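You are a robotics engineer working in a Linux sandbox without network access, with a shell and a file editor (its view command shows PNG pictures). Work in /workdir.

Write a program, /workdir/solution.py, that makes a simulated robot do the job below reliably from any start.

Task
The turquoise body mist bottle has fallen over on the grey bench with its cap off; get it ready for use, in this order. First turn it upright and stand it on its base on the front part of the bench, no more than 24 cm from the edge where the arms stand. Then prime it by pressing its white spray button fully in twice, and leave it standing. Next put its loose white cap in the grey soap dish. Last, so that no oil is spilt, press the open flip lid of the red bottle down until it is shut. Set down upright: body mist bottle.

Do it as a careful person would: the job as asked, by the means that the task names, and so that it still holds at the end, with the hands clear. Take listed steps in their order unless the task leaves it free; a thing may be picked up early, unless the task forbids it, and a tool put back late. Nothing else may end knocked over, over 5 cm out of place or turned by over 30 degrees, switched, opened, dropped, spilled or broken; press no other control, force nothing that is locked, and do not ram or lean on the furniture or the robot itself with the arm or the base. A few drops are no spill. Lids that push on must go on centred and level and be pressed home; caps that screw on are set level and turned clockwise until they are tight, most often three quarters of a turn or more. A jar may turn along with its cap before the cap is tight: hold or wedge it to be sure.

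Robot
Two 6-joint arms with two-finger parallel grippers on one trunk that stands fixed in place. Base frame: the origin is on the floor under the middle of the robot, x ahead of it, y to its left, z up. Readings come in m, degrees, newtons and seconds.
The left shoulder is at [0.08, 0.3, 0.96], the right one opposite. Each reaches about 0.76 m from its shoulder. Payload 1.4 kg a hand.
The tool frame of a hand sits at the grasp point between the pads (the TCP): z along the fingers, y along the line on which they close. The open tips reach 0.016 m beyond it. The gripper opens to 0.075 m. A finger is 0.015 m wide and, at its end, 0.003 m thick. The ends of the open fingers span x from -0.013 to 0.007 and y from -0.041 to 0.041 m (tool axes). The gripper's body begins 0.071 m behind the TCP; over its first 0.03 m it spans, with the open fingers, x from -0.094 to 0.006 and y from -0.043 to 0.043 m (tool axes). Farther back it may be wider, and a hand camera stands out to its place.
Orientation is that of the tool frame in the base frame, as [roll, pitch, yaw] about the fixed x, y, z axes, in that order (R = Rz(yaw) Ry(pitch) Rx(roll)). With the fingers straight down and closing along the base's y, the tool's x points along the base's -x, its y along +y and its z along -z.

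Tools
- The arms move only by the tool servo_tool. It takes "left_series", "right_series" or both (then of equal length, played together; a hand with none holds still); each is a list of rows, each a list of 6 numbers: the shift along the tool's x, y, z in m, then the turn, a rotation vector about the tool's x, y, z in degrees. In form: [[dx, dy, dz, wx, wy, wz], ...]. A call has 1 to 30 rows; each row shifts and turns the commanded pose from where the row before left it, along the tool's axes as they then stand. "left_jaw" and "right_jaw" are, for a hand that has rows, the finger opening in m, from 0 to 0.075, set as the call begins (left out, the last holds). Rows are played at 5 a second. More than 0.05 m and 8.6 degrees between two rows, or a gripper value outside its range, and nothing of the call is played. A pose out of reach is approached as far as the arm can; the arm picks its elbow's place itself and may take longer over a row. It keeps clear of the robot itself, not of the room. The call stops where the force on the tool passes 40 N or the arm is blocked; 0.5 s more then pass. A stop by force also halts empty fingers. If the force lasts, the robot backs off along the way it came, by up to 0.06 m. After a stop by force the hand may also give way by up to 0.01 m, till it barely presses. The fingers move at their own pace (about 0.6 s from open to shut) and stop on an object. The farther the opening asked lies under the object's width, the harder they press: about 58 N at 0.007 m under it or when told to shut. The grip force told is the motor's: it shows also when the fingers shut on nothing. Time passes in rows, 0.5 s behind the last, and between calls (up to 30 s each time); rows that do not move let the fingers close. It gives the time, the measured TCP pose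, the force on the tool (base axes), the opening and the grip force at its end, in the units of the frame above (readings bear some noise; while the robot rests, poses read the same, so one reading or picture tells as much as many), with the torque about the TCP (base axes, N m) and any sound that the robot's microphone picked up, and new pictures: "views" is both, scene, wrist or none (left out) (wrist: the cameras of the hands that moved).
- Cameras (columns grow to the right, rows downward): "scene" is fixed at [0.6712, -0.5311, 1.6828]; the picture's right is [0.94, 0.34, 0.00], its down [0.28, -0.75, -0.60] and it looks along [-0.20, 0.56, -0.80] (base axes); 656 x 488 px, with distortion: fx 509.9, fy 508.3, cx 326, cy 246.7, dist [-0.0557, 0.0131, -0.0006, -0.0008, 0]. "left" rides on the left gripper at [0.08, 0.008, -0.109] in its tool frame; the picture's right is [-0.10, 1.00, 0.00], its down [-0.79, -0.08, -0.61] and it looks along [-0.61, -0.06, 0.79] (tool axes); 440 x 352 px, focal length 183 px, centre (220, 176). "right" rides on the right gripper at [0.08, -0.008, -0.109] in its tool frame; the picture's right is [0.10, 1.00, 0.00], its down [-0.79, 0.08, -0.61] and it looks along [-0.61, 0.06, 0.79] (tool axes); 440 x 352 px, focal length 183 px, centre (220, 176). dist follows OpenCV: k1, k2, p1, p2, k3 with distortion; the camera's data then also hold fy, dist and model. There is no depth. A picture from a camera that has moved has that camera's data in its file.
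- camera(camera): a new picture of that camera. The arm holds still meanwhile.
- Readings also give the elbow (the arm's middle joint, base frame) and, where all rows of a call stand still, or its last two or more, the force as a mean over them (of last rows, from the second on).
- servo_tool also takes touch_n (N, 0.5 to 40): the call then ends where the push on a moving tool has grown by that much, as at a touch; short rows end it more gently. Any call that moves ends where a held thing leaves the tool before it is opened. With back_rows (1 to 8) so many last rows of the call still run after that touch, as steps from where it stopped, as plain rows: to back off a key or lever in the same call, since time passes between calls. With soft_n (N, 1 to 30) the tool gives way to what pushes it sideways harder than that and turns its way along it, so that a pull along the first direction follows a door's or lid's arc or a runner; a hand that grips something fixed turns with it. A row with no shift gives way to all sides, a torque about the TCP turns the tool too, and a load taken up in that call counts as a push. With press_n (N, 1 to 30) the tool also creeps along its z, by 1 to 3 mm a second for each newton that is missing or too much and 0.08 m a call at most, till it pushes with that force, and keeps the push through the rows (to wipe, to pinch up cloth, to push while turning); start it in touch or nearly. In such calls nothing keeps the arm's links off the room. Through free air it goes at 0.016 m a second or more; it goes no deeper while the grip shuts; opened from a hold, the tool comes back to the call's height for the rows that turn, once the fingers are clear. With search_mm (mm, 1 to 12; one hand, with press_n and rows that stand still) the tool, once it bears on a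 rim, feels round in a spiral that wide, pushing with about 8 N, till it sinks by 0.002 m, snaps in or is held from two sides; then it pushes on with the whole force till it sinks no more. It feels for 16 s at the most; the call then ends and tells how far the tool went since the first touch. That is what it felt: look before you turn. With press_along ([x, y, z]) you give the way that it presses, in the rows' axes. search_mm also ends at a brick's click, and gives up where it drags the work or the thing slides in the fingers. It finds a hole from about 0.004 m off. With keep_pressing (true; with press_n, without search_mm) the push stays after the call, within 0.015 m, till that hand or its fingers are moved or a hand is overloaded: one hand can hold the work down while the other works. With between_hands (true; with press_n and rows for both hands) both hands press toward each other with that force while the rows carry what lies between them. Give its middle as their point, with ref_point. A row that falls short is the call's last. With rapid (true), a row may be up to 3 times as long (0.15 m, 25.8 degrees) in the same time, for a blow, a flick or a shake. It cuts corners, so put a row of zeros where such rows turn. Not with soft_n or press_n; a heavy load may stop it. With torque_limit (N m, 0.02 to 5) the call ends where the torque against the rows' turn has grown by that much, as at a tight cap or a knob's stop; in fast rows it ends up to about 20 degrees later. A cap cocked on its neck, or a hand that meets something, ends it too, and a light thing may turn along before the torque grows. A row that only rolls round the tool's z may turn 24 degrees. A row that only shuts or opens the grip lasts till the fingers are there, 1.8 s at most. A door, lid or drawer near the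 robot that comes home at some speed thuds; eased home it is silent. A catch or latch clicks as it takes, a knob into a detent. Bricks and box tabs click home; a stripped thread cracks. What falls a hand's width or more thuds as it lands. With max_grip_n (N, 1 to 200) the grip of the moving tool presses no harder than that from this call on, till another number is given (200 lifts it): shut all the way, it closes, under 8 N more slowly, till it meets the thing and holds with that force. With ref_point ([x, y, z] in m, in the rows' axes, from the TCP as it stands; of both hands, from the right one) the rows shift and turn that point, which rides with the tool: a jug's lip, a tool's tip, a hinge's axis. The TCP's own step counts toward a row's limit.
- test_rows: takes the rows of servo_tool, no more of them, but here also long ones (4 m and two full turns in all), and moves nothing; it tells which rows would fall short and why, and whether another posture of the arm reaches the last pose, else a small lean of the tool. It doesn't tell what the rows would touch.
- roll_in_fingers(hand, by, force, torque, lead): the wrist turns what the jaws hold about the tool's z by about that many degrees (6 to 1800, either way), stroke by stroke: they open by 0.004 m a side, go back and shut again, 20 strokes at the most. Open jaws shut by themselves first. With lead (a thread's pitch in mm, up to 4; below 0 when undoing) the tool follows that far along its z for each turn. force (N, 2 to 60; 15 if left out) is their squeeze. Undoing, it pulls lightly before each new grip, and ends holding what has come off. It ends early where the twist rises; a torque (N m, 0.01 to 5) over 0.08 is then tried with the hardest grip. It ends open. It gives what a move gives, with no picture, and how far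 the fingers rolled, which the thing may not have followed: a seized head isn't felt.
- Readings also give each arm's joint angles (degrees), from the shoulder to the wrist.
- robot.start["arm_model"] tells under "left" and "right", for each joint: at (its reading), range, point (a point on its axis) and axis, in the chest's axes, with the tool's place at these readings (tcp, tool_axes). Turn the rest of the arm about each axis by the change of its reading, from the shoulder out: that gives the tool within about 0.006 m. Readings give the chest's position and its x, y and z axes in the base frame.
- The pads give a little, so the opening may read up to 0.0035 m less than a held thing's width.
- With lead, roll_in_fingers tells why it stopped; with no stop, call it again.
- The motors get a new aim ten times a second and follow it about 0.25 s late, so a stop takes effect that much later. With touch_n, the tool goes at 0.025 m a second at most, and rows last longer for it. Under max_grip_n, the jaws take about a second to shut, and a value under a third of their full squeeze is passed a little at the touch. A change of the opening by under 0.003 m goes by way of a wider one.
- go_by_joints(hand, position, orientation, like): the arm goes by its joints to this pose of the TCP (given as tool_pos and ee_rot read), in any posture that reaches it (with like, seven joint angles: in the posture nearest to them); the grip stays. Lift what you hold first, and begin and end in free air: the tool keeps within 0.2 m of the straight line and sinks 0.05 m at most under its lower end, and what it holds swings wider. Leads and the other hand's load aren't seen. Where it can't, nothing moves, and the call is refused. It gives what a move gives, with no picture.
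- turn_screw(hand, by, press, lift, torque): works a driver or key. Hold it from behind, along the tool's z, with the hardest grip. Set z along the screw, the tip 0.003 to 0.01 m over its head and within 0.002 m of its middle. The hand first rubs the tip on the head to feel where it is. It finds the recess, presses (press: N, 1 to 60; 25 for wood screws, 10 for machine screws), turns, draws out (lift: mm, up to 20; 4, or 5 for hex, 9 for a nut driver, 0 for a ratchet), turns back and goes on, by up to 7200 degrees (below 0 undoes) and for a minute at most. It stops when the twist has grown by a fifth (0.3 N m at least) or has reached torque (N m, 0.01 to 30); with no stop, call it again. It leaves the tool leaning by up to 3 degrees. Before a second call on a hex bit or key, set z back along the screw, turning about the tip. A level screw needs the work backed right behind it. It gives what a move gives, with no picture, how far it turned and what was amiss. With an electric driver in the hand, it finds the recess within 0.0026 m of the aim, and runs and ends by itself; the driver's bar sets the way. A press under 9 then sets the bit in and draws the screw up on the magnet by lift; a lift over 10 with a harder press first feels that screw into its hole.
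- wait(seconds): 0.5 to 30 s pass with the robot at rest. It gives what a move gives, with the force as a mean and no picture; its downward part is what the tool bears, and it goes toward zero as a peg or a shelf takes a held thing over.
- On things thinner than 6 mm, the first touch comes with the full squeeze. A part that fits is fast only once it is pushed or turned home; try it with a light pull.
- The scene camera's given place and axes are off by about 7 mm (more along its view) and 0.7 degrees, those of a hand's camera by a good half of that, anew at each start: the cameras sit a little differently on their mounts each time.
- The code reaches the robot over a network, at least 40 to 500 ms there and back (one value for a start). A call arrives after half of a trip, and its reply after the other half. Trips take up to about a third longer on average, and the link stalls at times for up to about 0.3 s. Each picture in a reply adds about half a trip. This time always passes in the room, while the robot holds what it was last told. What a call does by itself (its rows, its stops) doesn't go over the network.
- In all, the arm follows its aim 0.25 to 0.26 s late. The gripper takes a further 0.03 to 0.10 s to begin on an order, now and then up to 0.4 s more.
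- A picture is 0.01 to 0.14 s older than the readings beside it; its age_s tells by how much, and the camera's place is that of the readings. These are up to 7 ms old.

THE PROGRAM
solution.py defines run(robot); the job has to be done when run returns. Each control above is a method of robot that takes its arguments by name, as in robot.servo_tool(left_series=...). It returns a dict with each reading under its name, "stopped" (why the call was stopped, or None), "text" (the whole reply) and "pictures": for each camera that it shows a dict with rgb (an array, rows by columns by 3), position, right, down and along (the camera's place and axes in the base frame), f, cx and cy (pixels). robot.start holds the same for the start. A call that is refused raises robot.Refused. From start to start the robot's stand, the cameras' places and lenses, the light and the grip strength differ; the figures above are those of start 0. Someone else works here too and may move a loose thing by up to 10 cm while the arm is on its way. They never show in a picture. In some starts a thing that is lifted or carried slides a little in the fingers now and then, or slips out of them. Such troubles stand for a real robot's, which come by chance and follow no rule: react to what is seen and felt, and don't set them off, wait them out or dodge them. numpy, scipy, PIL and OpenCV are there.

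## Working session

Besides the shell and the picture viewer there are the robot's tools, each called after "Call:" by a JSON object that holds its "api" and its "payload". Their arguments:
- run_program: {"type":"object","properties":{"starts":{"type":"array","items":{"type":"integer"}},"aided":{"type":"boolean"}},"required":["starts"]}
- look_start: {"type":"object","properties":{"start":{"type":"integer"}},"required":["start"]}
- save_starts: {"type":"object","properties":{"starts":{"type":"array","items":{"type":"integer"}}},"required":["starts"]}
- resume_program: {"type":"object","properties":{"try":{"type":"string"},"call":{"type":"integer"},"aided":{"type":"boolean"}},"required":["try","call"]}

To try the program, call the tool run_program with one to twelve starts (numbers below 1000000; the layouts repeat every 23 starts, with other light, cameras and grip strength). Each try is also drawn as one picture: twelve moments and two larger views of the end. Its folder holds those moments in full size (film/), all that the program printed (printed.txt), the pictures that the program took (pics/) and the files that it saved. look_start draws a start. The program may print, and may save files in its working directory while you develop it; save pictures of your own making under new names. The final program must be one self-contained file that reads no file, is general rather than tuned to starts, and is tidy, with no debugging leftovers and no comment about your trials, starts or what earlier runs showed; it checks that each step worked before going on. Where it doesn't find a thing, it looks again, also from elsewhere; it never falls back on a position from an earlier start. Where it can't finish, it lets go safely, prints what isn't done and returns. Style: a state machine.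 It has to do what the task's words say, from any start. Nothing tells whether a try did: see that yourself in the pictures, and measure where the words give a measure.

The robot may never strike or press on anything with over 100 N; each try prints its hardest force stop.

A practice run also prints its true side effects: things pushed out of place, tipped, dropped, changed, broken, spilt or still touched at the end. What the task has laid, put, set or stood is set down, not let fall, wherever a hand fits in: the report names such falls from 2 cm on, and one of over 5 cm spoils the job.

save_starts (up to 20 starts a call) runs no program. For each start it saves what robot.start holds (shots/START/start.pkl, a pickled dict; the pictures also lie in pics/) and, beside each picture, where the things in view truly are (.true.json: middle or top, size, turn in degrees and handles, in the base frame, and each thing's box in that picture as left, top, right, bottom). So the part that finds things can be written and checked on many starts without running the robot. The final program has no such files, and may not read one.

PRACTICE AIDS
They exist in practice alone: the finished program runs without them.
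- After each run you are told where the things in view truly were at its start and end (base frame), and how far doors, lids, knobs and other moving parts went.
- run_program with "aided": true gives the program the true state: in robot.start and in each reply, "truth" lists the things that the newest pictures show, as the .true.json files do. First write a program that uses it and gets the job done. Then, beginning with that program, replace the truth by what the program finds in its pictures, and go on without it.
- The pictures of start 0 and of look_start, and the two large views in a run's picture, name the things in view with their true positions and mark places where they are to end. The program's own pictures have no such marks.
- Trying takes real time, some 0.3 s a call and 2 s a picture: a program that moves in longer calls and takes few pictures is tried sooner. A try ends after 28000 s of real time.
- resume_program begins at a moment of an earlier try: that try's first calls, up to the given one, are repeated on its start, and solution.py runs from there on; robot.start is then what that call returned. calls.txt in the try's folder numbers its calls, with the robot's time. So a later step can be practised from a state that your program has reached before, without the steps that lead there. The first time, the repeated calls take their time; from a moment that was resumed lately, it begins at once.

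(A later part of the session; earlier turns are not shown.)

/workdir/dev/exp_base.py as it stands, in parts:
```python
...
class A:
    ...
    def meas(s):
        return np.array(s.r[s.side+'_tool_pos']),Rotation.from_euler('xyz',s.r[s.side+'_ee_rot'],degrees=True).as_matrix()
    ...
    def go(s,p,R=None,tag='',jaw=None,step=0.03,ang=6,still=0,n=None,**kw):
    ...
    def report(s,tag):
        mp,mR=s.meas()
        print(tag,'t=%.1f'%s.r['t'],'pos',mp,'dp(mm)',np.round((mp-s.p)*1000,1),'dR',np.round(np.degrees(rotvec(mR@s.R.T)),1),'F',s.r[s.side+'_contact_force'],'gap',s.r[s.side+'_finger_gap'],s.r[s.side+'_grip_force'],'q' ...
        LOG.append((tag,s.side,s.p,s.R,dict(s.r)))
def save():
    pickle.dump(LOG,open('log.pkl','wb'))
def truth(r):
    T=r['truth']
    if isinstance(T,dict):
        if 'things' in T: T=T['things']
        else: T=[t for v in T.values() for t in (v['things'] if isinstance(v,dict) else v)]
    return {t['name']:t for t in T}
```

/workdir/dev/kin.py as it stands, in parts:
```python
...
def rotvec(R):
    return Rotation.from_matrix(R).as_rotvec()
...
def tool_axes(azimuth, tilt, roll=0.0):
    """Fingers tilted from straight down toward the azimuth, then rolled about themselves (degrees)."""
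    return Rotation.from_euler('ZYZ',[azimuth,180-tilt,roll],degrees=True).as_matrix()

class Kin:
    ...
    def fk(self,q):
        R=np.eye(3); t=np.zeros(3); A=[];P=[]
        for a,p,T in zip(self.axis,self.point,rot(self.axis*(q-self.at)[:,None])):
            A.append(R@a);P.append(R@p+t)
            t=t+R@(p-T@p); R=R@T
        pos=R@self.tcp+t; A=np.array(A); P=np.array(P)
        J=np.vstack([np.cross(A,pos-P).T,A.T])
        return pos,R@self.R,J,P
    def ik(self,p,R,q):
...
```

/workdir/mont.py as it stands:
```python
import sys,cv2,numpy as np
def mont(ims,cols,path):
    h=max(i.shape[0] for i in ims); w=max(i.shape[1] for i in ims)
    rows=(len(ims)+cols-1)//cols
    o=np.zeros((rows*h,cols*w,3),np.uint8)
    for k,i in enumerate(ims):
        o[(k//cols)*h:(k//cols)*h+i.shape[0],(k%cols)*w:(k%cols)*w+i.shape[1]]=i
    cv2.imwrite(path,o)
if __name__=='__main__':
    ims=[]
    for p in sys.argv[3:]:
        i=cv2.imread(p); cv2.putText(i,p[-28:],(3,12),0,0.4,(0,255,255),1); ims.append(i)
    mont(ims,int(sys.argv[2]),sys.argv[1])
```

View /workdir/tmp/a.png

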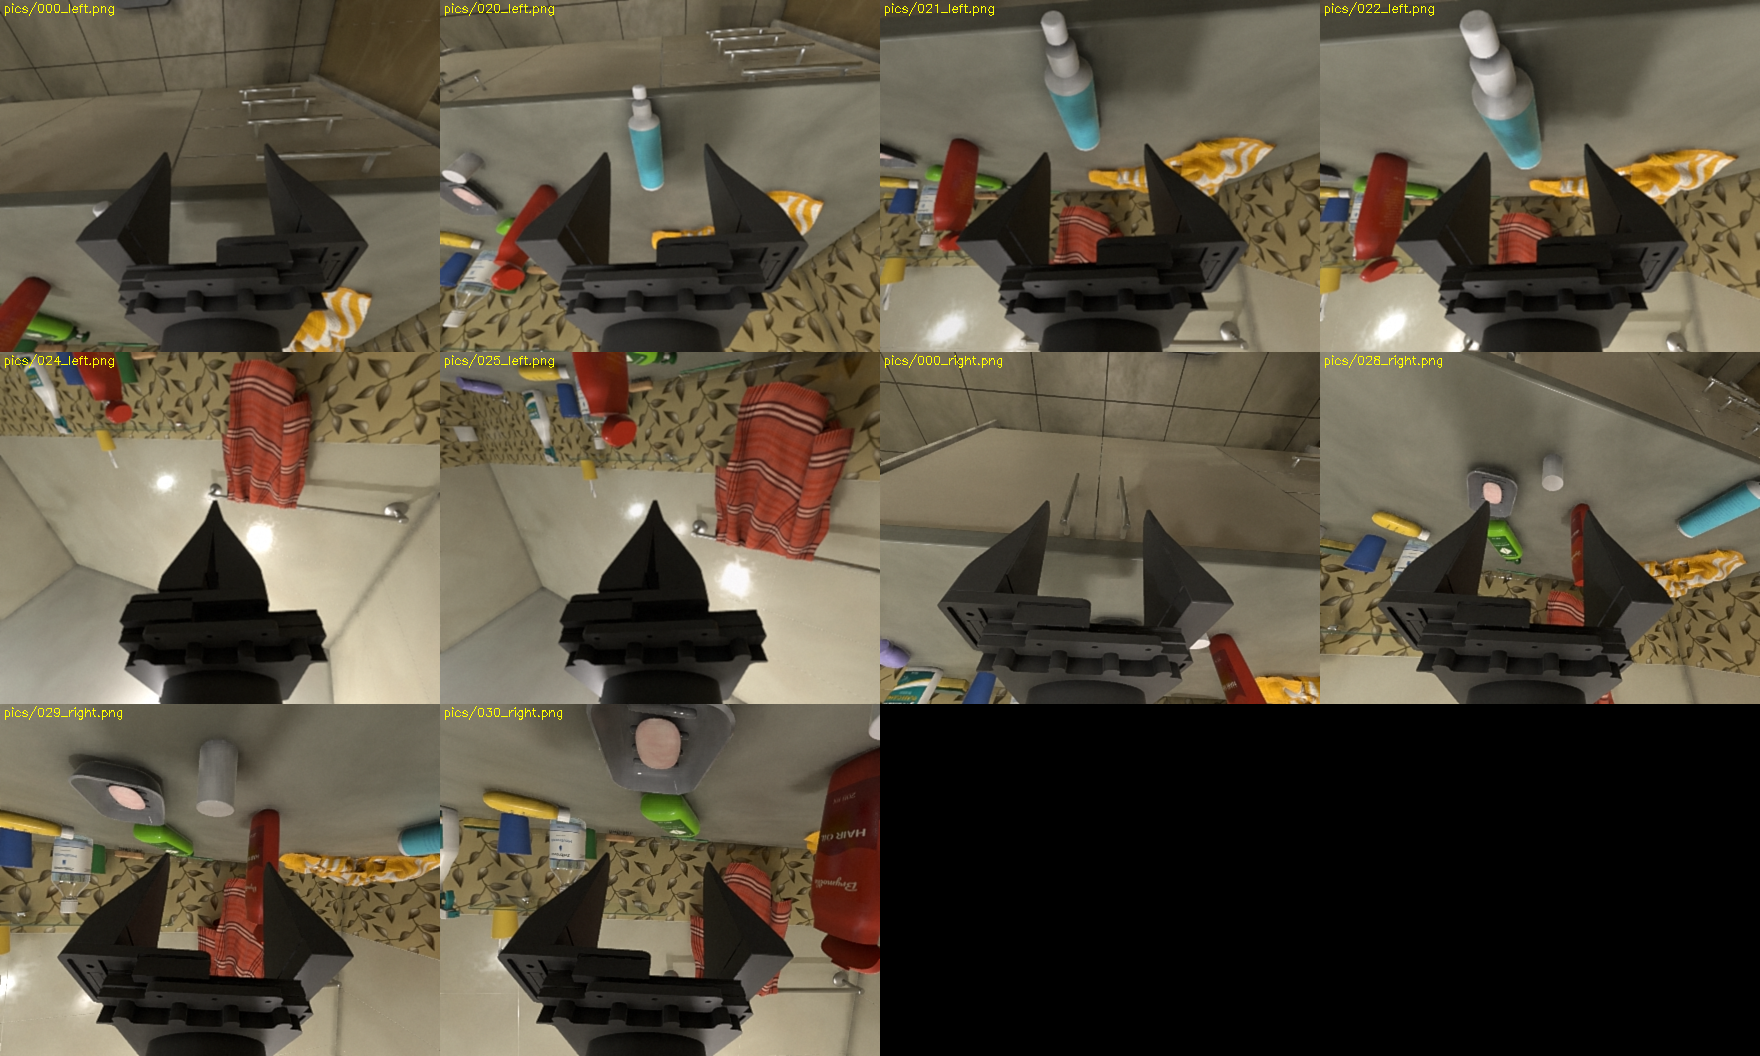

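View /workdir/tmp/b.png

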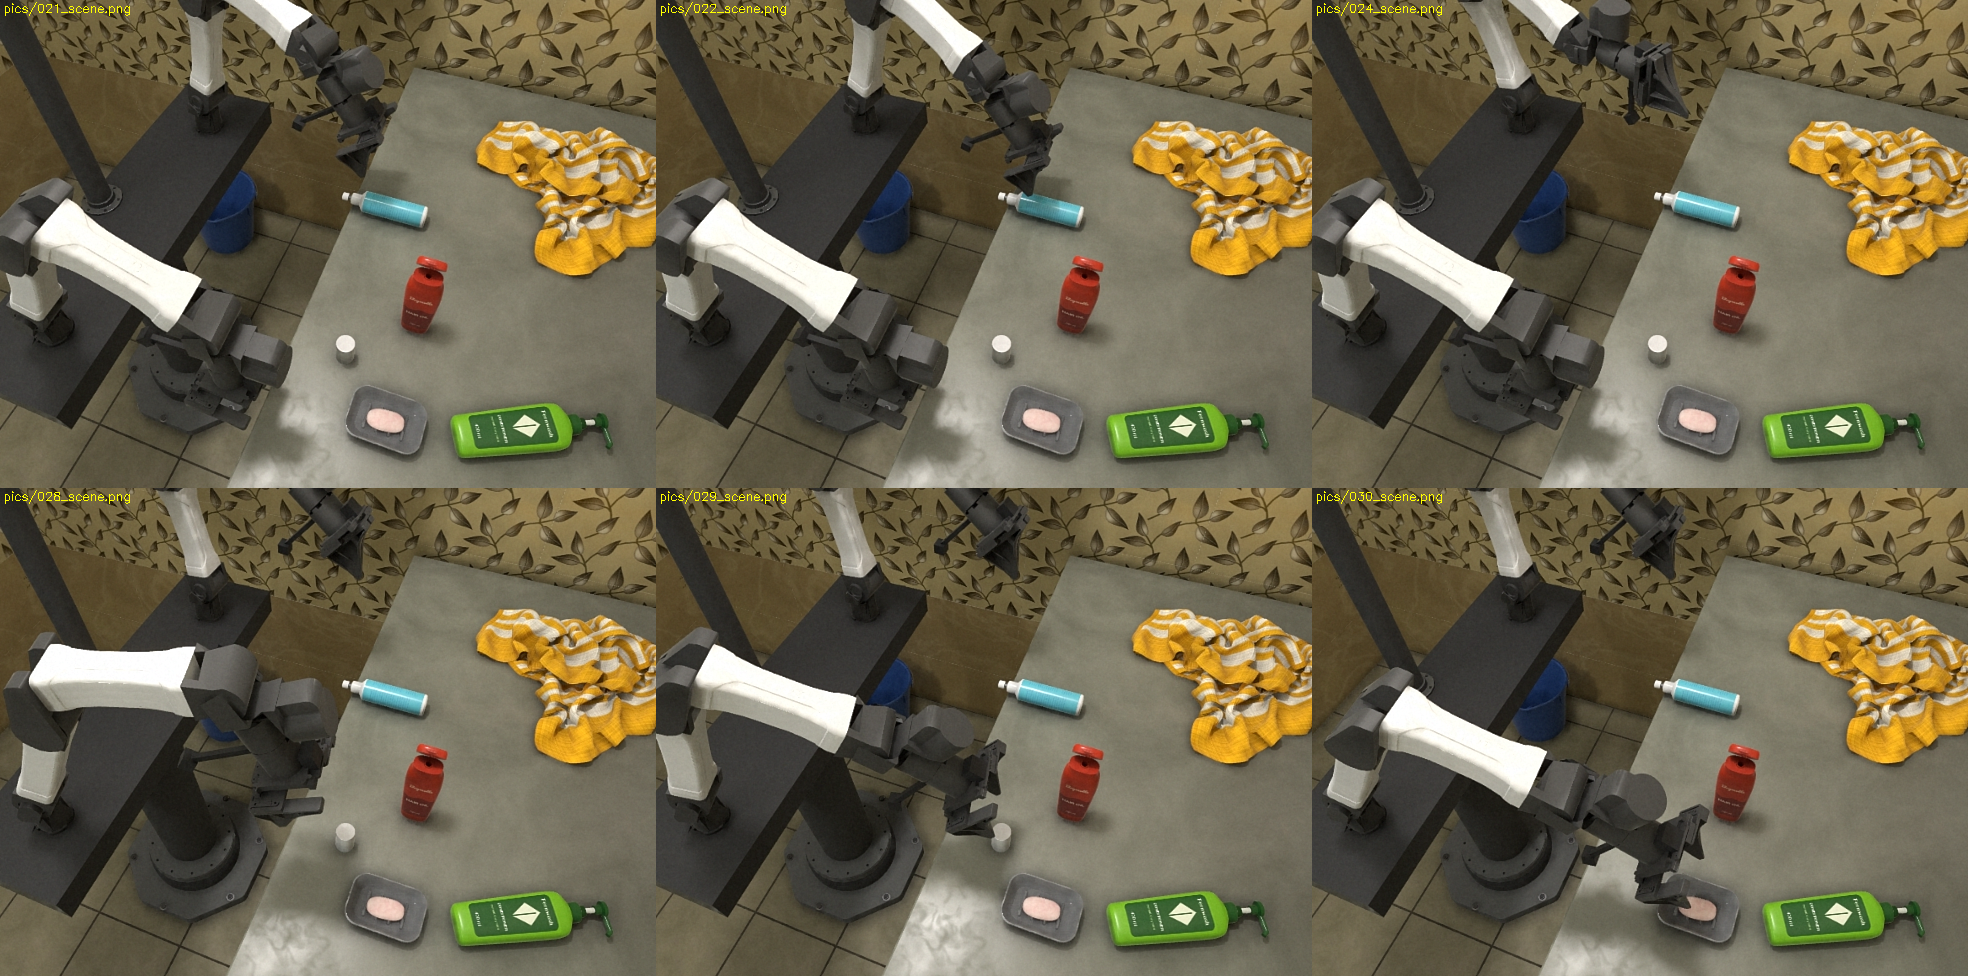

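```bash
cd /workdir/dev; cat > a1.py <<'E'
from kin import *
import pickle,cv2,sys
np.set_printoptions(precision=1,suppress=True,linewidth=160)
LOG=pickle.load(open(sys.argv[1]+'/log.pkl','rb'))
def proj(c,P):
    M=np.array([c['right'],c['down'],c['along']]); X=(np.atleast_2d(P)-c['position'])@M.T
    return X[:,:2]/X[:,2:]*c['f']+[c['cx'],c['cy']]
for tag,side,p,R,r in LOG:
    if side in r.get('pictures',{}):
        c=r['pictures'][side]
        T=r['truth']
        print(tag,side,r[side+'_joint angles'], type(T))
        if isinstance(T,list):
            for t in T:
                if 'box' in t or 'boxes' in t: print('   ',t['name'],{k:v for k,v in t.items() if 'box' in k},proj(c,t.get('centre',t.get('top')))[0])
E
python3 a1.py ../runs/003_start0 | head -60; head -c 700 ../runs/003_start0/printed.txt; cat ../runs/003_start0/calls.txt | head -5 | cut -c1-300
```

```text
look left [13.0, 36.4, 0.0, 47.2, 88.1, 91.7, 12.5] <class 'list'>
look2 left [14.8, 12.2, 0.0, 98.6, 32.4, 98.9, 11.9] <class 'list'>
look3 left [14.1, 19.0, 0.0, 100.2, 22.9, 98.6, 11.1] <class 'list'>
horiz left [8.4, -12.6, 0.0, 133.8, -29.1, 78.6, 0.4] <class 'list'>
red left [24.8, 19.1, 0.0, 90.9, -8.9, 86.6, 0.1] <class 'list'>
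look right [12.8, 32.4, 0.0, 51.8, 76.2, 89.2, -1.4] <class 'list'>
look right [15.9, 20.7, 0.0, 98.6, 11.6, 90.7, 0.6] <class 'list'>
look right [4.9, 34.7, 0.0, 79.6, 10.4, 90.0, 0.0] <class 'list'>
[{'name': 'body mist bottle', 'centre': [0.549, 0.18, 0.872], 'size': [0.045, 0.045, 0.162], 'yaw': -90.0, 'tilt': 90, 'foot_top_z': [0.846, 0.898]}, {'name': 'bench front', 'top': [0.598, -0.05, 0.85], 'size': [0.244, 1.52], 'yaw': -180.0}, {'name': 'body mist spray button', 'centre': [0.456, 0.18, 0.872], 'handles': [[0.449, 0.18, 0.872]], 'moves': 'slides', 'axis': [1.0, 0.0, 0.0], 'now': -0.0, 'shut_open': [0.0, 0.005]}, {'name': 'spray cap', 'centre': [0.57, -0.16, 0.874], 'size': [0.033, 0.032, 0.049], 'yaw': -180.0, 'tilt': 0, 'foot_top_z': [0.85, 0.899]}, {'name': 'soap dish', 'centre': [0.67, -0.25, 0.862], 'size': [0.125, 0.09, 0.024], 'yaw': -180.0, 'tilt': 0, 'foot_top_z': [0.85,1 1.4 s servo_tool
2 2.2 s servo_tool
3 3.0 s servo_tool
4 3.8 s servo_tool
5 4.6 s servo_tool
```

```bash
cd /workdir/dev; cat > a2.py <<'E'
from kin import *
import pickle,cv2,sys
sys.path.append('..')
from mont import mont
np.set_printoptions(precision=4,suppress=True,linewidth=160)
ims=[]
for s in range(12):
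    r=pickle.load(open(f'../shots/{s}/start.pkl','rb'))
    for side in ['left','right']:
        c=r['pictures'][side]
        p=np.array(r[side+'_tool_pos']);R=Rotation.from_euler('xyz',r[side+'_ee_rot'],degrees=True).as_matrix()
        if s<5:print(s,side,R.T@(c['position']-p),R.T@c['right'],R.T@c['along'])
        im=cv2.resize(c['rgb'][130:280,140:300,::-1],None,fx=2,fy=2,interpolation=cv2.INTER_CUBIC)
        M=np.array([c['right'],c['down'],c['along']])
        for y in (-.0375,.0375):
            X=M@(p+R@[0.007,y,.016]-c['position']); u=X[:2]/X[2]*c['f']+[c['cx'],c['cy']]
            cv2.circle(im,(int((u[0]-140)*2),int((u[1]-130)*2)),2,(0,255,0),-1)
        ims.append(im)
mont(ims,6,'../tmp/a.png')
a=cv2.imread('../runs/003_start0/pics/024_left.png')[130:330,100:340]; b=cv2.imread('../runs/003_start0/pics/024_scene.png')[0:150,240:420]
g=lambda i:(255*(i/255.)**.5).astype(np.uint8)
mont([cv2.resize(g(a),None,fx=4,fy=4,interpolation=cv2.INTER_CUBIC),cv2.resize(g(b),None,fx=5,fy=5,interpolation=cv2.INTER_CUBIC)],2,'../tmp/b.png')
E
python3 a2.py
```

```text
0 left [ 0.0797  0.0074 -0.1103] [-0.0967  0.9953  0.0011] [-0.6097 -0.0601  0.7904]
0 right [ 0.0809 -0.0069 -0.1095] [0.0978 0.9952 0.0001] [-0.609   0.0598  0.791 ]
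1 left [ 0.0798  0.0083 -0.1102] [-0.0964  0.9953  0.0018] [-0.6085 -0.0605  0.7912]
1 right [ 0.0809 -0.0091 -0.1095] [0.0978 0.9951 0.0009] [-0.6087  0.0591  0.7912]
2 left [ 0.081   0.0078 -0.1105] [-0.098   0.9952  0.0016] [-0.6094 -0.0613  0.7904]
2 right [ 0.0785 -0.0079 -0.1095] [0.0976 0.9953 0.0015] [-0.6094  0.0586  0.7908]
3 left [ 0.0798  0.0075 -0.1105] [-0.097   0.9952 -0.0001] [-0.6104 -0.0594  0.7898]
3 right [ 0.0807 -0.007  -0.1094] [0.0988 0.995  0.001 ] [-0.6101  0.0598  0.7901]
4 left [ 0.0794  0.0078 -0.1105] [-0.0978  0.9953 -0.0003] [-0.6092 -0.0595  0.7908]
4 right [ 0.0799 -0.0073 -0.1079] [ 0.0961  0.9954 -0.0005] [-0.609   0.0592  0.7909]
```

View /workdir/tmp/a.png

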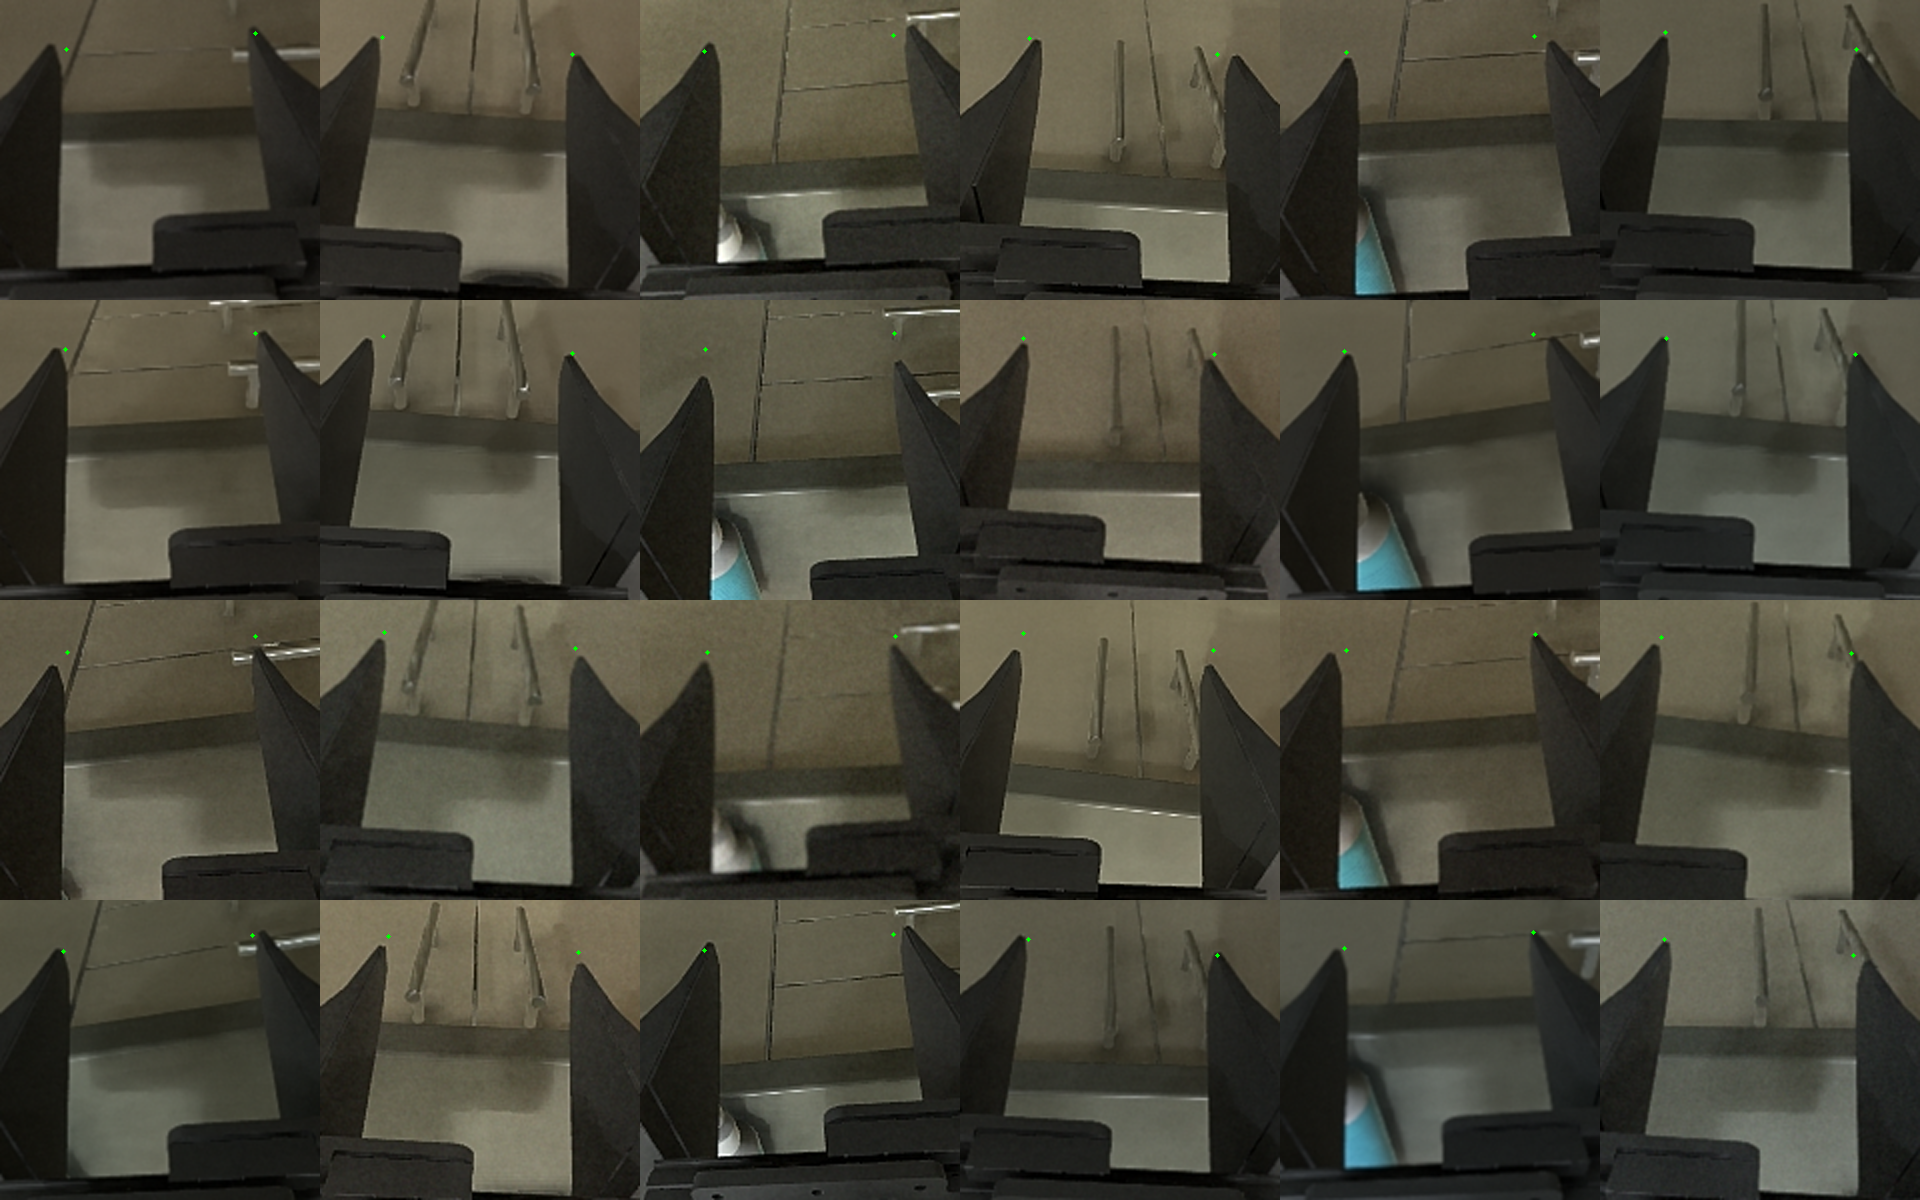

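View /workdir/tmp/b.png

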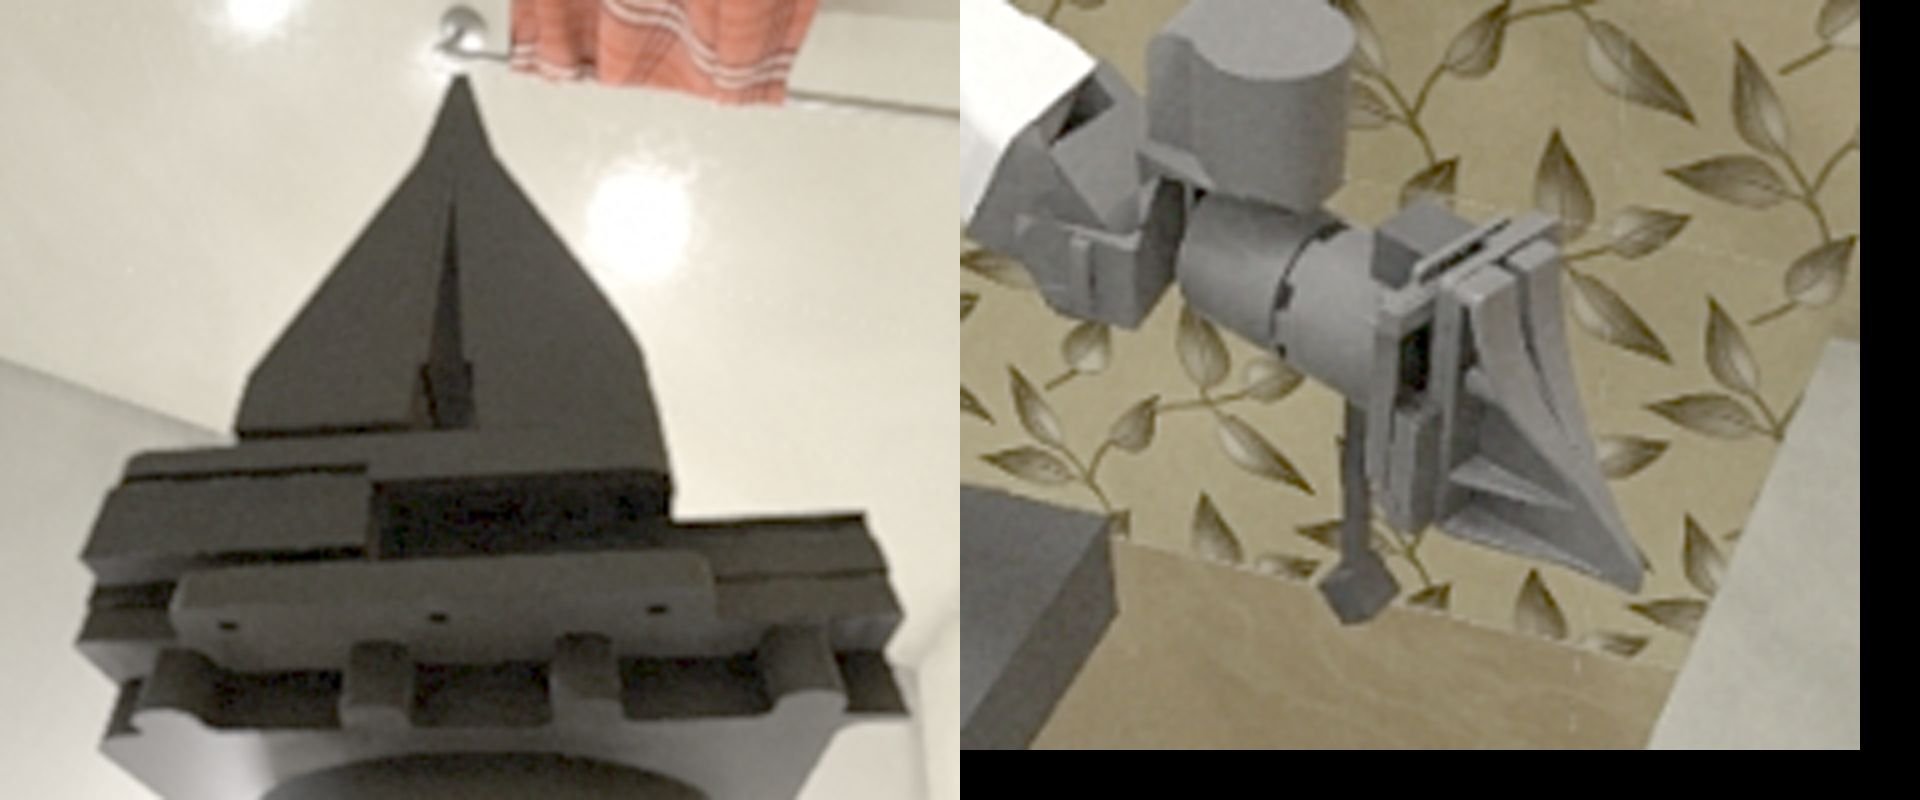

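```bash
cd /workdir/dev; cat > k2.py <<'E'
from kin import *
import pickle
np.set_printoptions(precision=0,suppress=True,linewidth=160)
st=pickle.load(open('../shots/0/start.pkl','rb'))
L=Kin(st,'left');Rr=Kin(st,'right')
def marg(K,q): 
    m=np.minimum(q-K.lo,K.hi-q); m[2]-=np.radians(15); return np.degrees(m.min())
for th in (30,40,50):
  print('theta',th)
  for y in (.35,.28,.2,.12,.05):
    s=''
    for x in (.53,.57,.61,.65):
        best=(-99,)
        for az in list(range(-130,-50,4))+list(range(50,130,4)):
            R=tool_axes(az,90-th,180)
            q0=np.r_[L.at[:5],1.6*(1 if az<0 else -1)]; q0[4]=np.radians(50 if az<0 else 130)
            q,e=L.ik(np.array([x,y,.93]),R,q0)
            if e<1e-4 and marg(L,q)>best[0]: best=(marg(L,q),az,np.degrees(q))
        s+=f' | {x},{y}: '+(f'm{best[0]:.0f} az{best[1]} {best[2]}' if len(best)>1 else 'none')
    print(s)
for K,n in ((L,'L'),(Rr,'R')):
  for p in ([.67,-.06,1.03],[.72,-.01,1.03],[.58,.2,1.04]):
    for tilt in (60,70,80,90):
        az=np.degrees(np.arctan2(p[1]-K.point[0,1],p[0]-.06))
        o=[]
        for a in (az,0):
            q,e=K.ik(np.array(p),tool_axes(a,tilt),K.at); o.append(f'{np.degrees(q)} {e:.3f}')
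        print(n,p,tilt,o)
E
python3 k2.py
```

```text
theta 30
 | 0.53,0.35: m27 az78 [ 14.  49.  75.  61. 150. -85.] | 0.57,0.35: m23 az-66 [-25.  57.  59.  65.  30.  89.] | 0.61,0.35: m21 az74 [ 12.  64.  46.  63. 150. -97.] | 0.65,0.35: m11 az70 [  11.   73.   28.   64.  149. -107.]
 | 0.53,0.28: m28 az-74 [-18.  48.  77.  60.  30.  86.] | 0.57,0.28: m23 az-74 [-17.  57.  60.  65.  30.  89.] | 0.61,0.28: m19 az66 [ 20.  62.  50.  60. 150. -99.] | 0.65,0.28: m9 az-66 [-14.  69.  38.  57.  31. 109.]
 | 0.53,0.2: m28 az58 [ 32.  48.  76.  56. 150. -90.] | 0.57,0.2: m24 az-82 [-8. 58. 58. 64. 30. 91.] | 0.61,0.2: m19 az58 [ 28.  65.  44.  64. 150. -99.] | 0.65,0.2: m8 az-74 [ -6.  75.  25.  64.  31. 109.]
 | 0.53,0.12: m27 az50 [ 40.  54.  65.  61. 150. -90.] | 0.57,0.12: m23 az50 [ 37.  61.  51.  63. 150. -95.] | 0.61,0.12: m9 az-82 [  2.  63.  48.  53.  31. 109.] | 0.65,0.12: m2 az-78 [  2.  76.  24.  58.  33. 116.]
 | 0.53,0.05: m24 az-98 [10. 60. 54. 63. 30. 94.] | 0.57,0.05: m18 az-94 [  9.  68.  38.  65.  30. 100.] | 0.61,0.05: m3 az-86 [  9.  69.  37.  53.  32. 115.] | 0.65,0.05: none
theta 40
 | 0.53,0.35: m26 az78 [ 13.  45.  74.  62. 140. -88.] | 0.57,0.35: m22 az74 [ 12.  51.  65.  60. 140. -96.] | 0.61,0.35: m18 az-62 [-21.  61.  46.  66.  40. 100.] | 0.65,0.35: m7 az-58 [-20.  72.  24.  70.  42. 109.]
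 | 0.53,0.28: m27 az-74 [-17.  45.  75.  61.  40.  89.] | 0.57,0.28: m22 az66 [ 20.  50.  66.  59. 140. -96.] | 0.61,0.28: m19 az66 [ 18.  62.  44.  68. 140. -99.] | 0.65,0.28: m5 az-62 [-13.  63.  42.  58.  42. 113.]
 | 0.53,0.2: m26 az58 [ 31.  45.  74.  59. 140. -92.] | 0.57,0.2: m23 az58 [ 28.  53.  60.  63. 140. -95.] | 0.61,0.2: m18 az-78 [ -6.  65.  38.  70.  40. 100.] | 0.65,0.2: m5 az-70 [ -5.  68.  32.  63.  42. 113.]
 | 0.53,0.12: m24 az50 [ 39.  51.  63.  64. 140. -92.] | 0.57,0.12: m19 az50 [ 36.  60.  46.  69. 140. -96.] | 0.61,0.12: m11 az-82 [  3.  66.  36.  65.  41. 107.] | 0.65,0.12: none
 | 0.53,0.05: m20 az-98 [11. 58. 50. 68. 40. 95.] | 0.57,0.05: m12 az-90 [ 10.  61.  45.  61.  41. 106.] | 0.61,0.05: m1 az-82 [ 10.  65.  39.  56.  43. 117.] | 0.65,0.05: none
theta 50
 | 0.53,0.35: m24 az78 [ 11.  43.  72.  64. 130. -91.] | 0.57,0.35: m20 az74 [ 10.  50.  60.  65. 130. -98.] | 0.61,0.35: m14 az70 [   9.   58.   44.   68.  129. -104.] | 0.65,0.35: m5 az-54 [-18.  69.  24.  72.  52. 113.]
 | 0.53,0.28: m24 az-74 [-15.  43.  73.  64.  50.  91.] | 0.57,0.28: m20 az66 [ 18.  49.  61.  65. 130. -98.] | 0.61,0.28: m13 az62 [  17.   57.   48.   66.  129. -105.] | 0.65,0.28: m1 az-58 [-11.  61.  39.  62.  53. 117.]
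 | 0.53,0.2: m24 az58 [ 29.  43.  71.  63. 130. -94.] | 0.57,0.2: m20 az58 [ 27.  53.  55.  68. 130. -97.] | 0.61,0.2: m13 az54 [  25.   61.   40.   70.  129. -105.] | 0.65,0.2: m1 az-66 [ -3.  67.  29.  68.  53. 117.]
 | 0.53,0.12: m22 az-90 [ 5. 48. 63. 65. 50. 96.] | 0.57,0.12: m17 az-86 [  5.  57.  48.  69.  51. 101.] | 0.61,0.12: m7 az-78 [  5.  62.  37.  67.  52. 111.] | 0.65,0.12: none
 | 0.53,0.05: m16 az-94 [ 13.  53.  54.  65.  51. 102.] | 0.57,0.05: m12 az-90 [ 12.  64.  33.  73.  51. 106.] | 0.61,0.05: none | 0.65,0.05: none
L [0.67, -0.06, 1.03] 60 ['[31. 69.  8. 42. 90.  0.] 0.033', '[ 36.  69.  10.  43. 120.  18.] 0.050']
L [0.67, -0.06, 1.03] 70 ['[31. 64. 21. 25. 90.  0.] 0.000', '[ 37.  63.  26.  24. 124.  14.] 0.023']
L [0.67, -0.06, 1.03] 80 ['[31. 52. 54. -6. 90.  0.] 0.000', '[ 38.  65.  28.  10. 128.   8.] 0.000']
L [0.67, -0.06, 1.03] 90 ['[ 31.  50.  67. -27.  90.   0.] 0.000', '[ 39.  59.  50. -19. 129.   0.] 0.000']
L [0.72, -0.01, 1.03] 60 ['[25. 73.  2. 43. 90.  0.] 0.048', '[ 30.  73.   2.  45. 115.  15.] 0.061']
L [0.72, -0.01, 1.03] 70 ['[25. 74.  4. 31. 90.  0.] 0.019', '[ 31.  74.   5.  32. 118.  11.] 0.034']
L [0.72, -0.01, 1.03] 80 ['[25. 60. 38.  2. 90.  0.] 0.000', '[ 32.  69.  21.  11. 121.   6.] 0.007']
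L [0.72, -0.01, 1.03] 90 ['[ 25.  56.  55. -21.  90.   0.] 0.000', '[ 32.  64.  41. -14. 122.   0.] 0.000']
L [0.58, 0.2, 1.04] 60 ['[11. 16. 92. 13. 90.  0.] 0.000', '[ 14.  16.  90.  14. 102.   7.] 0.000']
L [0.58, 0.2, 1.04] 70 ['[ 11.  11. 105.  -6.  90.   0.] 0.000', '[ 15.  12. 104.  -5. 104.   5.] 0.000']
L [0.58, 0.2, 1.04] 80 ['[ 11.  10. 116. -26.  90.   0.] 0.000', '[ 15.  11. 115. -25. 105.   3.] 0.000']
L [0.58, 0.2, 1.04] 90 ['[ 11.  12. 124. -46.  90.   0.] 0.000', '[ 16.  13. 123. -46. 106.   0.] 0.000']
R [0.67, -0.06, 1.03] 60 ['[21. 51. 39. 30. 90.  0.] 0.000', '[ 26.  63.  14.  45. 112.  14.] 0.000']
R [0.67, -0.06, 1.03] 70 ['[21. 41. 64.  5. 90.  0.] 0.000', '[ 27.  45.  57.  11. 115.  10.] 0.000']
R [0.67, -0.06, 1.03] 80 ['[ 21.  37.  79. -16.  90.   0.] 0.000', '[ 28.  41.  73. -12. 117.   5.] 0.000']
R [0.67, -0.06, 1.03] 90 ['[ 21.  38.  88. -36.  90.   0.] 0.000', '[ 28.  41.  83. -34. 118.   0.] 0.000']
R [0.72, -0.01, 1.03] 60 ['[24. 72.  2. 43. 90.  0.] 0.041', '[ 28.  73.   2.  45. 114.  14.] 0.053']
R [0.72, -0.01, 1.03] 70 ['[24. 73.  5. 31. 90.  0.] 0.011', '[ 29.  74.   4.  33. 117.  10.] 0.026']
R [0.72, -0.01, 1.03] 80 ['[24. 56. 45. -2. 90.  0.] 0.000', '[ 30.  66.  26.   9. 119.   6.] 0.000']
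R [0.72, -0.01, 1.03] 90 ['[ 24.  53.  60. -24.  90.   0.] 0.000', '[ 30.  59.  49. -18. 120.   0.] 0.000']
R [0.58, 0.2, 1.04] 60 ['[44. 60. 25. 32. 90.  0.] 0.045', '[ 51.  61.  25.  40. 132.  28.] 0.083']
R [0.58, 0.2, 1.04] 70 ['[44. 61. 27. 21. 90.  0.] 0.014', '[ 53.  61.  30.  24. 137.  20.] 0.056']
R [0.58, 0.2, 1.04] 80 ['[44. 57. 42.  1. 90.  0.] 0.000', '[ 54.  78.   2.  24. 142.  12.] 0.035']
R [0.58, 0.2, 1.04] 90 ['[ 44.  53.  58. -22.  90.   0.] 0.000', '[ 55.  80.   7.   2. 144.  -0.] 0.019']
```

```bash
cd /workdir/dev; cat >> exp_base.py <<'E'
def qnow(s): return np.radians(s.r[s.side+'_joint angles'])[Kin.USED]
def jgo(s,p,R,q_seed=None,tag='',**kw):
    q0,_=s.K.ik(s.p,s.R,qnow(s)); q1,e=s.K.ik(np.array(p),R,q0 if q_seed is None else q_seed)
    assert e<1e-3,e
    n=int(np.ceil(max(np.degrees(np.abs(q1-q0)).max()/4,np.linalg.norm(p-s.p)/.025,1)))
    rows=[];pc,Rc=s.p,s.R
    for i in range(1,n+1):
        pi,Ri,_,_=s.K.fk(q0+(q1-q0)*i/n)
        if i==n: pi,Ri=np.array(p),R
        rows.append([float(x) for x in np.r_[Rc.T@(pi-pc),np.degrees(rotvec(Rc.T@Ri))]]); pc,Rc=pi,Ri
    while rows:
        k=dict(kw)
        if len(rows)>30:k.pop('views',None)
        s.r=s.robot.servo_tool(**{s.side+'_series':rows[:30]},**k); rows=rows[30:]
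    s.p,s.R=pc,Rc; s.report(tag)
def settle(s,p,R,tag='',n=2,**kw):
    for i in range(n):
        mp,mR=s.meas()
        s.go(s.p+np.array(p)-mp,R@mR.T@s.R,tag=tag+' settle',still=1,**(kw if i==n-1 else {}))
def show(r,*names):
    T=truth(r)
    for n in names:
        t=T.get(n,{}); print('     ',n,{k:t[k] for k in ('centre','tilt','yaw','now','foot_top_z') if k in t})
E
cat > e2.py <<'E'
def run(robot):
  try:
    L=A(robot,'left')
    T=truth(robot.start); b=np.array(T['body mist bottle']['centre']); edge=T['bench front']['top'][0]-.122
    g=b+[.081-.075,0,0]
    Rg=tool_axes(0,40)
    L.go(L.p+[0,0,.08],tag='up')
    jgo(L,g+[-.08,0,.14],tool_axes(0,20),tag='look',views='both')
    jgo(L,g+[-.03,0,.07],Rg,tag='pre')
    settle(L,g+[-.03,0,.07],Rg,n=1,views='both')
    L.go(L.p+[.03,0,-.06],tag='down',step=.015); settle(L,g+[0,0,.002],Rg,views='both')
    L.go(L.p,jaw=0,still=4,tag='shut',views='both'); show(L.r,'body mist bottle')
    L.go(L.p+[0,0,.05],tag='lift',step=.015,views='both'); show(L.r,'body mist bottle')
    L.go(L.p+[0,0,.05],tag='lift',step=.015)
    P=np.array([edge+.07,.22,.85+.075]); Rp=tool_axes(-78,50,180)
    jgo(L,P+[0,0,.04],Rp,np.radians([-8,55,58,64,40,95]),tag='turn',views='both'); show(L.r,'body mist bottle')
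    settle(L,P+[0,0,.02],Rp,views='both'); show(L.r,'body mist bottle')
    for i in range(10):
        L.go(L.p+[0,0,-.004],tag='lower',still=2); show(L.r,'body mist bottle')
    L.go(L.p,jaw=.075,still=4,tag='open',views='both'); show(L.r,'body mist bottle')
    L.go(L.p-L.R[:,2]*.07+[0,0,.02],tag='back',views='both'); show(L.r,'body mist bottle','body mist spray button')
    L.go(L.p+[-.05,0.03,.05],tag='back')
    bt=np.array(truth(L.r)['body mist spray button']['handles'][0])
    az=np.degrees(np.arctan2(bt[1]-.3,bt[0]-.06)); Rb=tool_axes(az,85); d=np.array([np.cos(np.radians(az)),np.sin(np.radians(az)),0])
    jgo(L,bt-d*.13+[0,0,-.02],tool_axes(az,70),L.K.at,tag='prepress',left_jaw=0.,views='both')
    jgo(L,bt-d*.05+[0,0,.03],Rb,tag='prepress',views='both')
    settle(L,bt+d*.008+[0,0,.02],Rb,views='both')
    for i in range(16):
        L.go(L.p+[0,0,-.004],tag='press',still=2,views='both' if i%5==4 else 'none'); show(L.r,'body mist bottle','body mist spray button')
        if L.r['left_contact_force'][2]>25: break
    L.go(L.p+[0,0,.08],tag='up',step=.01,views='both'); show(L.r,'body mist bottle','body mist spray button')
  finally:
    save()
E
cat kin.py exp_base.py e2.py > ../solution.py
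```

```text
(no output)
```

Call:
{"api": "run_program", "payload": {"starts": [0], "aided": true}}

```text
start 0: the program ran to its end; ended at 73 s after 47 calls; force stops 0; side effects: none; picture: runs/004_start0/film.png
truly, at the start (base frame, m): body mist bottle middle [0.549, 0.18, 0.872], turned -90.0 degrees; bench front top [0.598, -0.05, 0.85], turned -180.0 degrees; body mist spray button middle [0.456, 0.18, 0.872], slid to -0.0 (shut 0.0, open 0.005); spray cap middle [0.57, -0.16, 0.874], turned -180.0 degrees; soap dish middle [0.67, -0.25, 0.862], turned -180.0 degrees; hair oil flip lid middle [0.67, -0.047, 1.031], turned to 60.0 degrees (shut 0.0, open 150.0); soap sliver middle [0.67, -0.25, 0.863], turned -174.0 degrees; hair oil bottle middle [0.67, -0.06, 0.932], turned 0.0 degrees; top bench drawer middle [0.727, 0.452, 0.729], slid to -0.0 (shut 0.0, open 0.475); rolled towel middle [0.619, -0.385, 0.513], turned -87.0 degrees
truly, at the end (base frame, m): body mist bottle middle [0.551, 0.218, 0.931], turned 3.0 degrees; bench front top [0.598, -0.05, 0.85], turned -180.0 degrees; body mist spray button middle [0.551, 0.218, 1.024], slid to -0.0 (shut 0.0, open 0.005); spray cap middle [0.57, -0.16, 0.874], turned -180.0 degrees; soap dish middle [0.67, -0.25, 0.862], turned -180.0 degrees; hair oil flip lid middle [0.67, -0.047, 1.031], turned to 60.0 degrees (shut 0.0, open 150.0); soap sliver middle [0.67, -0.25, 0.863], turned -174.0 degrees; hair oil bottle middle [0.67, -0.06, 0.932], turned 0.0 degrees; rolled towel middle [0.619, -0.385, 0.513], turned -87.0 degrees
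truly, parts that move: body mist spray button slides from 0 (shut) to 5 (open) mm: -0 at the start, -0 to -0 on the way, -0 at the end; hair oil flip lid turns from 0 (shut) to 150 (open) degrees: 60 at the start, 60 to 60 on the way, 60 at the end; top bench drawer slides from 0 (shut) to 475 (open) mm: -0 at the start, -0 to -0 on the way, -0 at the end; second bench drawer slides from 0 (shut) to 475 (open) mm: 0 at the start, 0 to 0 on the way, 0 at the end
3]}
      body mist spray button {'centre': [0.554, 0.217, 1.024], 'now': -0.0}
press t=64.2 pos [0.5663 0.2141 1.0388] dp(mm) [ 4.4 -0.2 29.1] dR [-0.6 -4.9 -0.3] F [-0.9, 0.4, 4.4] gap 0.0 42.9 q [9.7, 9.3, 0.0, 128.0, -47.8, 90.1, -0.1] 
      body mist bottle {'centre': [0.552, 0.217, 0.931], 'tilt': 1, 'yaw': 3.0, 'foot_top_z': [0.85, 1.013]}
      body mist spray button {'centre': [0.554, 0.217, 1.024], 'now': -0.0}
press t=65.4 pos [0.5675 0.2136 1.0392] dp(mm) [ 5.6 -0.7 33.5] dR [-0.8 -5.7 -0.3] F [0.6, 0.8, 5.2] gap 0.0 42.4 q [9.7, 9.9, 0.0, 128.3, -49.6, 90.1, -0.1] 
      body mist bottle {'centre': [0.553, 0.217, 0.931], 'tilt': 2, 'yaw': 3.0, 'foot_top_z': [0.85, 1.013]}
      body mist spray button {'centre': [0.555, 0.217, 1.024], 'now': -0.0}
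press t=66.6 pos [0.5678 0.2134 1.0393] dp(mm) [ 5.9 -0.9 37.6] dR [-0.9 -6.3 -0.2] F [0.0, 0.9, 4.7] gap 0.0 43.0 q [9.7, 10.2, 0.0, 128.6, -50.8, 90.2, -0.1] 
      body mist bottle {'centre': [0.553, 0.217, 0.932], 'tilt': 2, 'yaw': 3.0, 'foot_top_z': [0.85, 1.013]}
      body mist spray button {'centre': [0.556, 0.217, 1.024], 'now': -0.0}
press t=67.8 pos [0.5678 0.2136 1.0394] dp(mm) [ 5.9 -0.7 41.7] dR [-1.  -7.  -0.2] F [-0.6, 0.3, 6.4] gap 0.0 42.8 q [9.7, 10.6, 0.0, 129.0, -52.3, 90.1, -0.1] 
      body mist bottle {'centre': [0.553, 0.217, 0.932], 'tilt': 2, 'yaw': 3.0, 'foot_top_z': [0.85, 1.013]}
      body mist spray button {'centre': [0.556, 0.217, 1.024], 'now': -0.0}
press t=69.0 pos [0.5689 0.2133 1.0394] dp(mm) [ 7.  -1.  45.7] dR [-1.2 -7.9 -0.3] F [-1.0, 1.4, 4.9] gap 0.0 42.6 q [9.7, 11.2, 0.0, 129.3, -54.1, 90.2, -0.1] 
      body mist bottle {'centre': [0.554, 0.217, 0.932], 'tilt': 2, 'yaw': 3.0, 'foot_top_z': [0.85, 1.014]}
      body mist spray button {'centre': [0.557, 0.217, 1.024], 'now': -0.0}
press t=70.4 pos [0.57   0.2137 1.0397] dp(mm) [ 8.1 -0.6 50. ] dR [-1.3 -8.6 -0.2] F [-0.2, 0.0, 5.7] gap 0.0 42.8 q [9.7, 11.8, 0.0, 129.4, -55.5, 90.1, -0.1] 
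      body mist bottle {'centre': [0.554, 0.217, 0.932], 'tilt': 3, 'yaw': 3.0, 'foot_top_z': [0.85, 1.014]}
      body mist spray button {'centre': [0.558, 0.216, 1.024], 'now': 0.0}
up t=72.8 pos [0.5616 0.2146 1.062 ] dp(mm) [-0.3  0.3 -7.7] dR [ 0.2  0.7 -0.3] F [2.9, -0.4, -3.3] gap 0.0 42.7 q [9.7, 4.4, 0.0, 121.7, -31.1, 90.2, 0.0] 
      body mist bottle {'centre': [0.551, 0.218, 0.931], 'tilt': 0, 'yaw': 3.0, 'foot_top_z': [0.85, 1.012]}
      body mist spray button {'centre': [0.551, 0.218, 1.024], 'now': -0.0}
```

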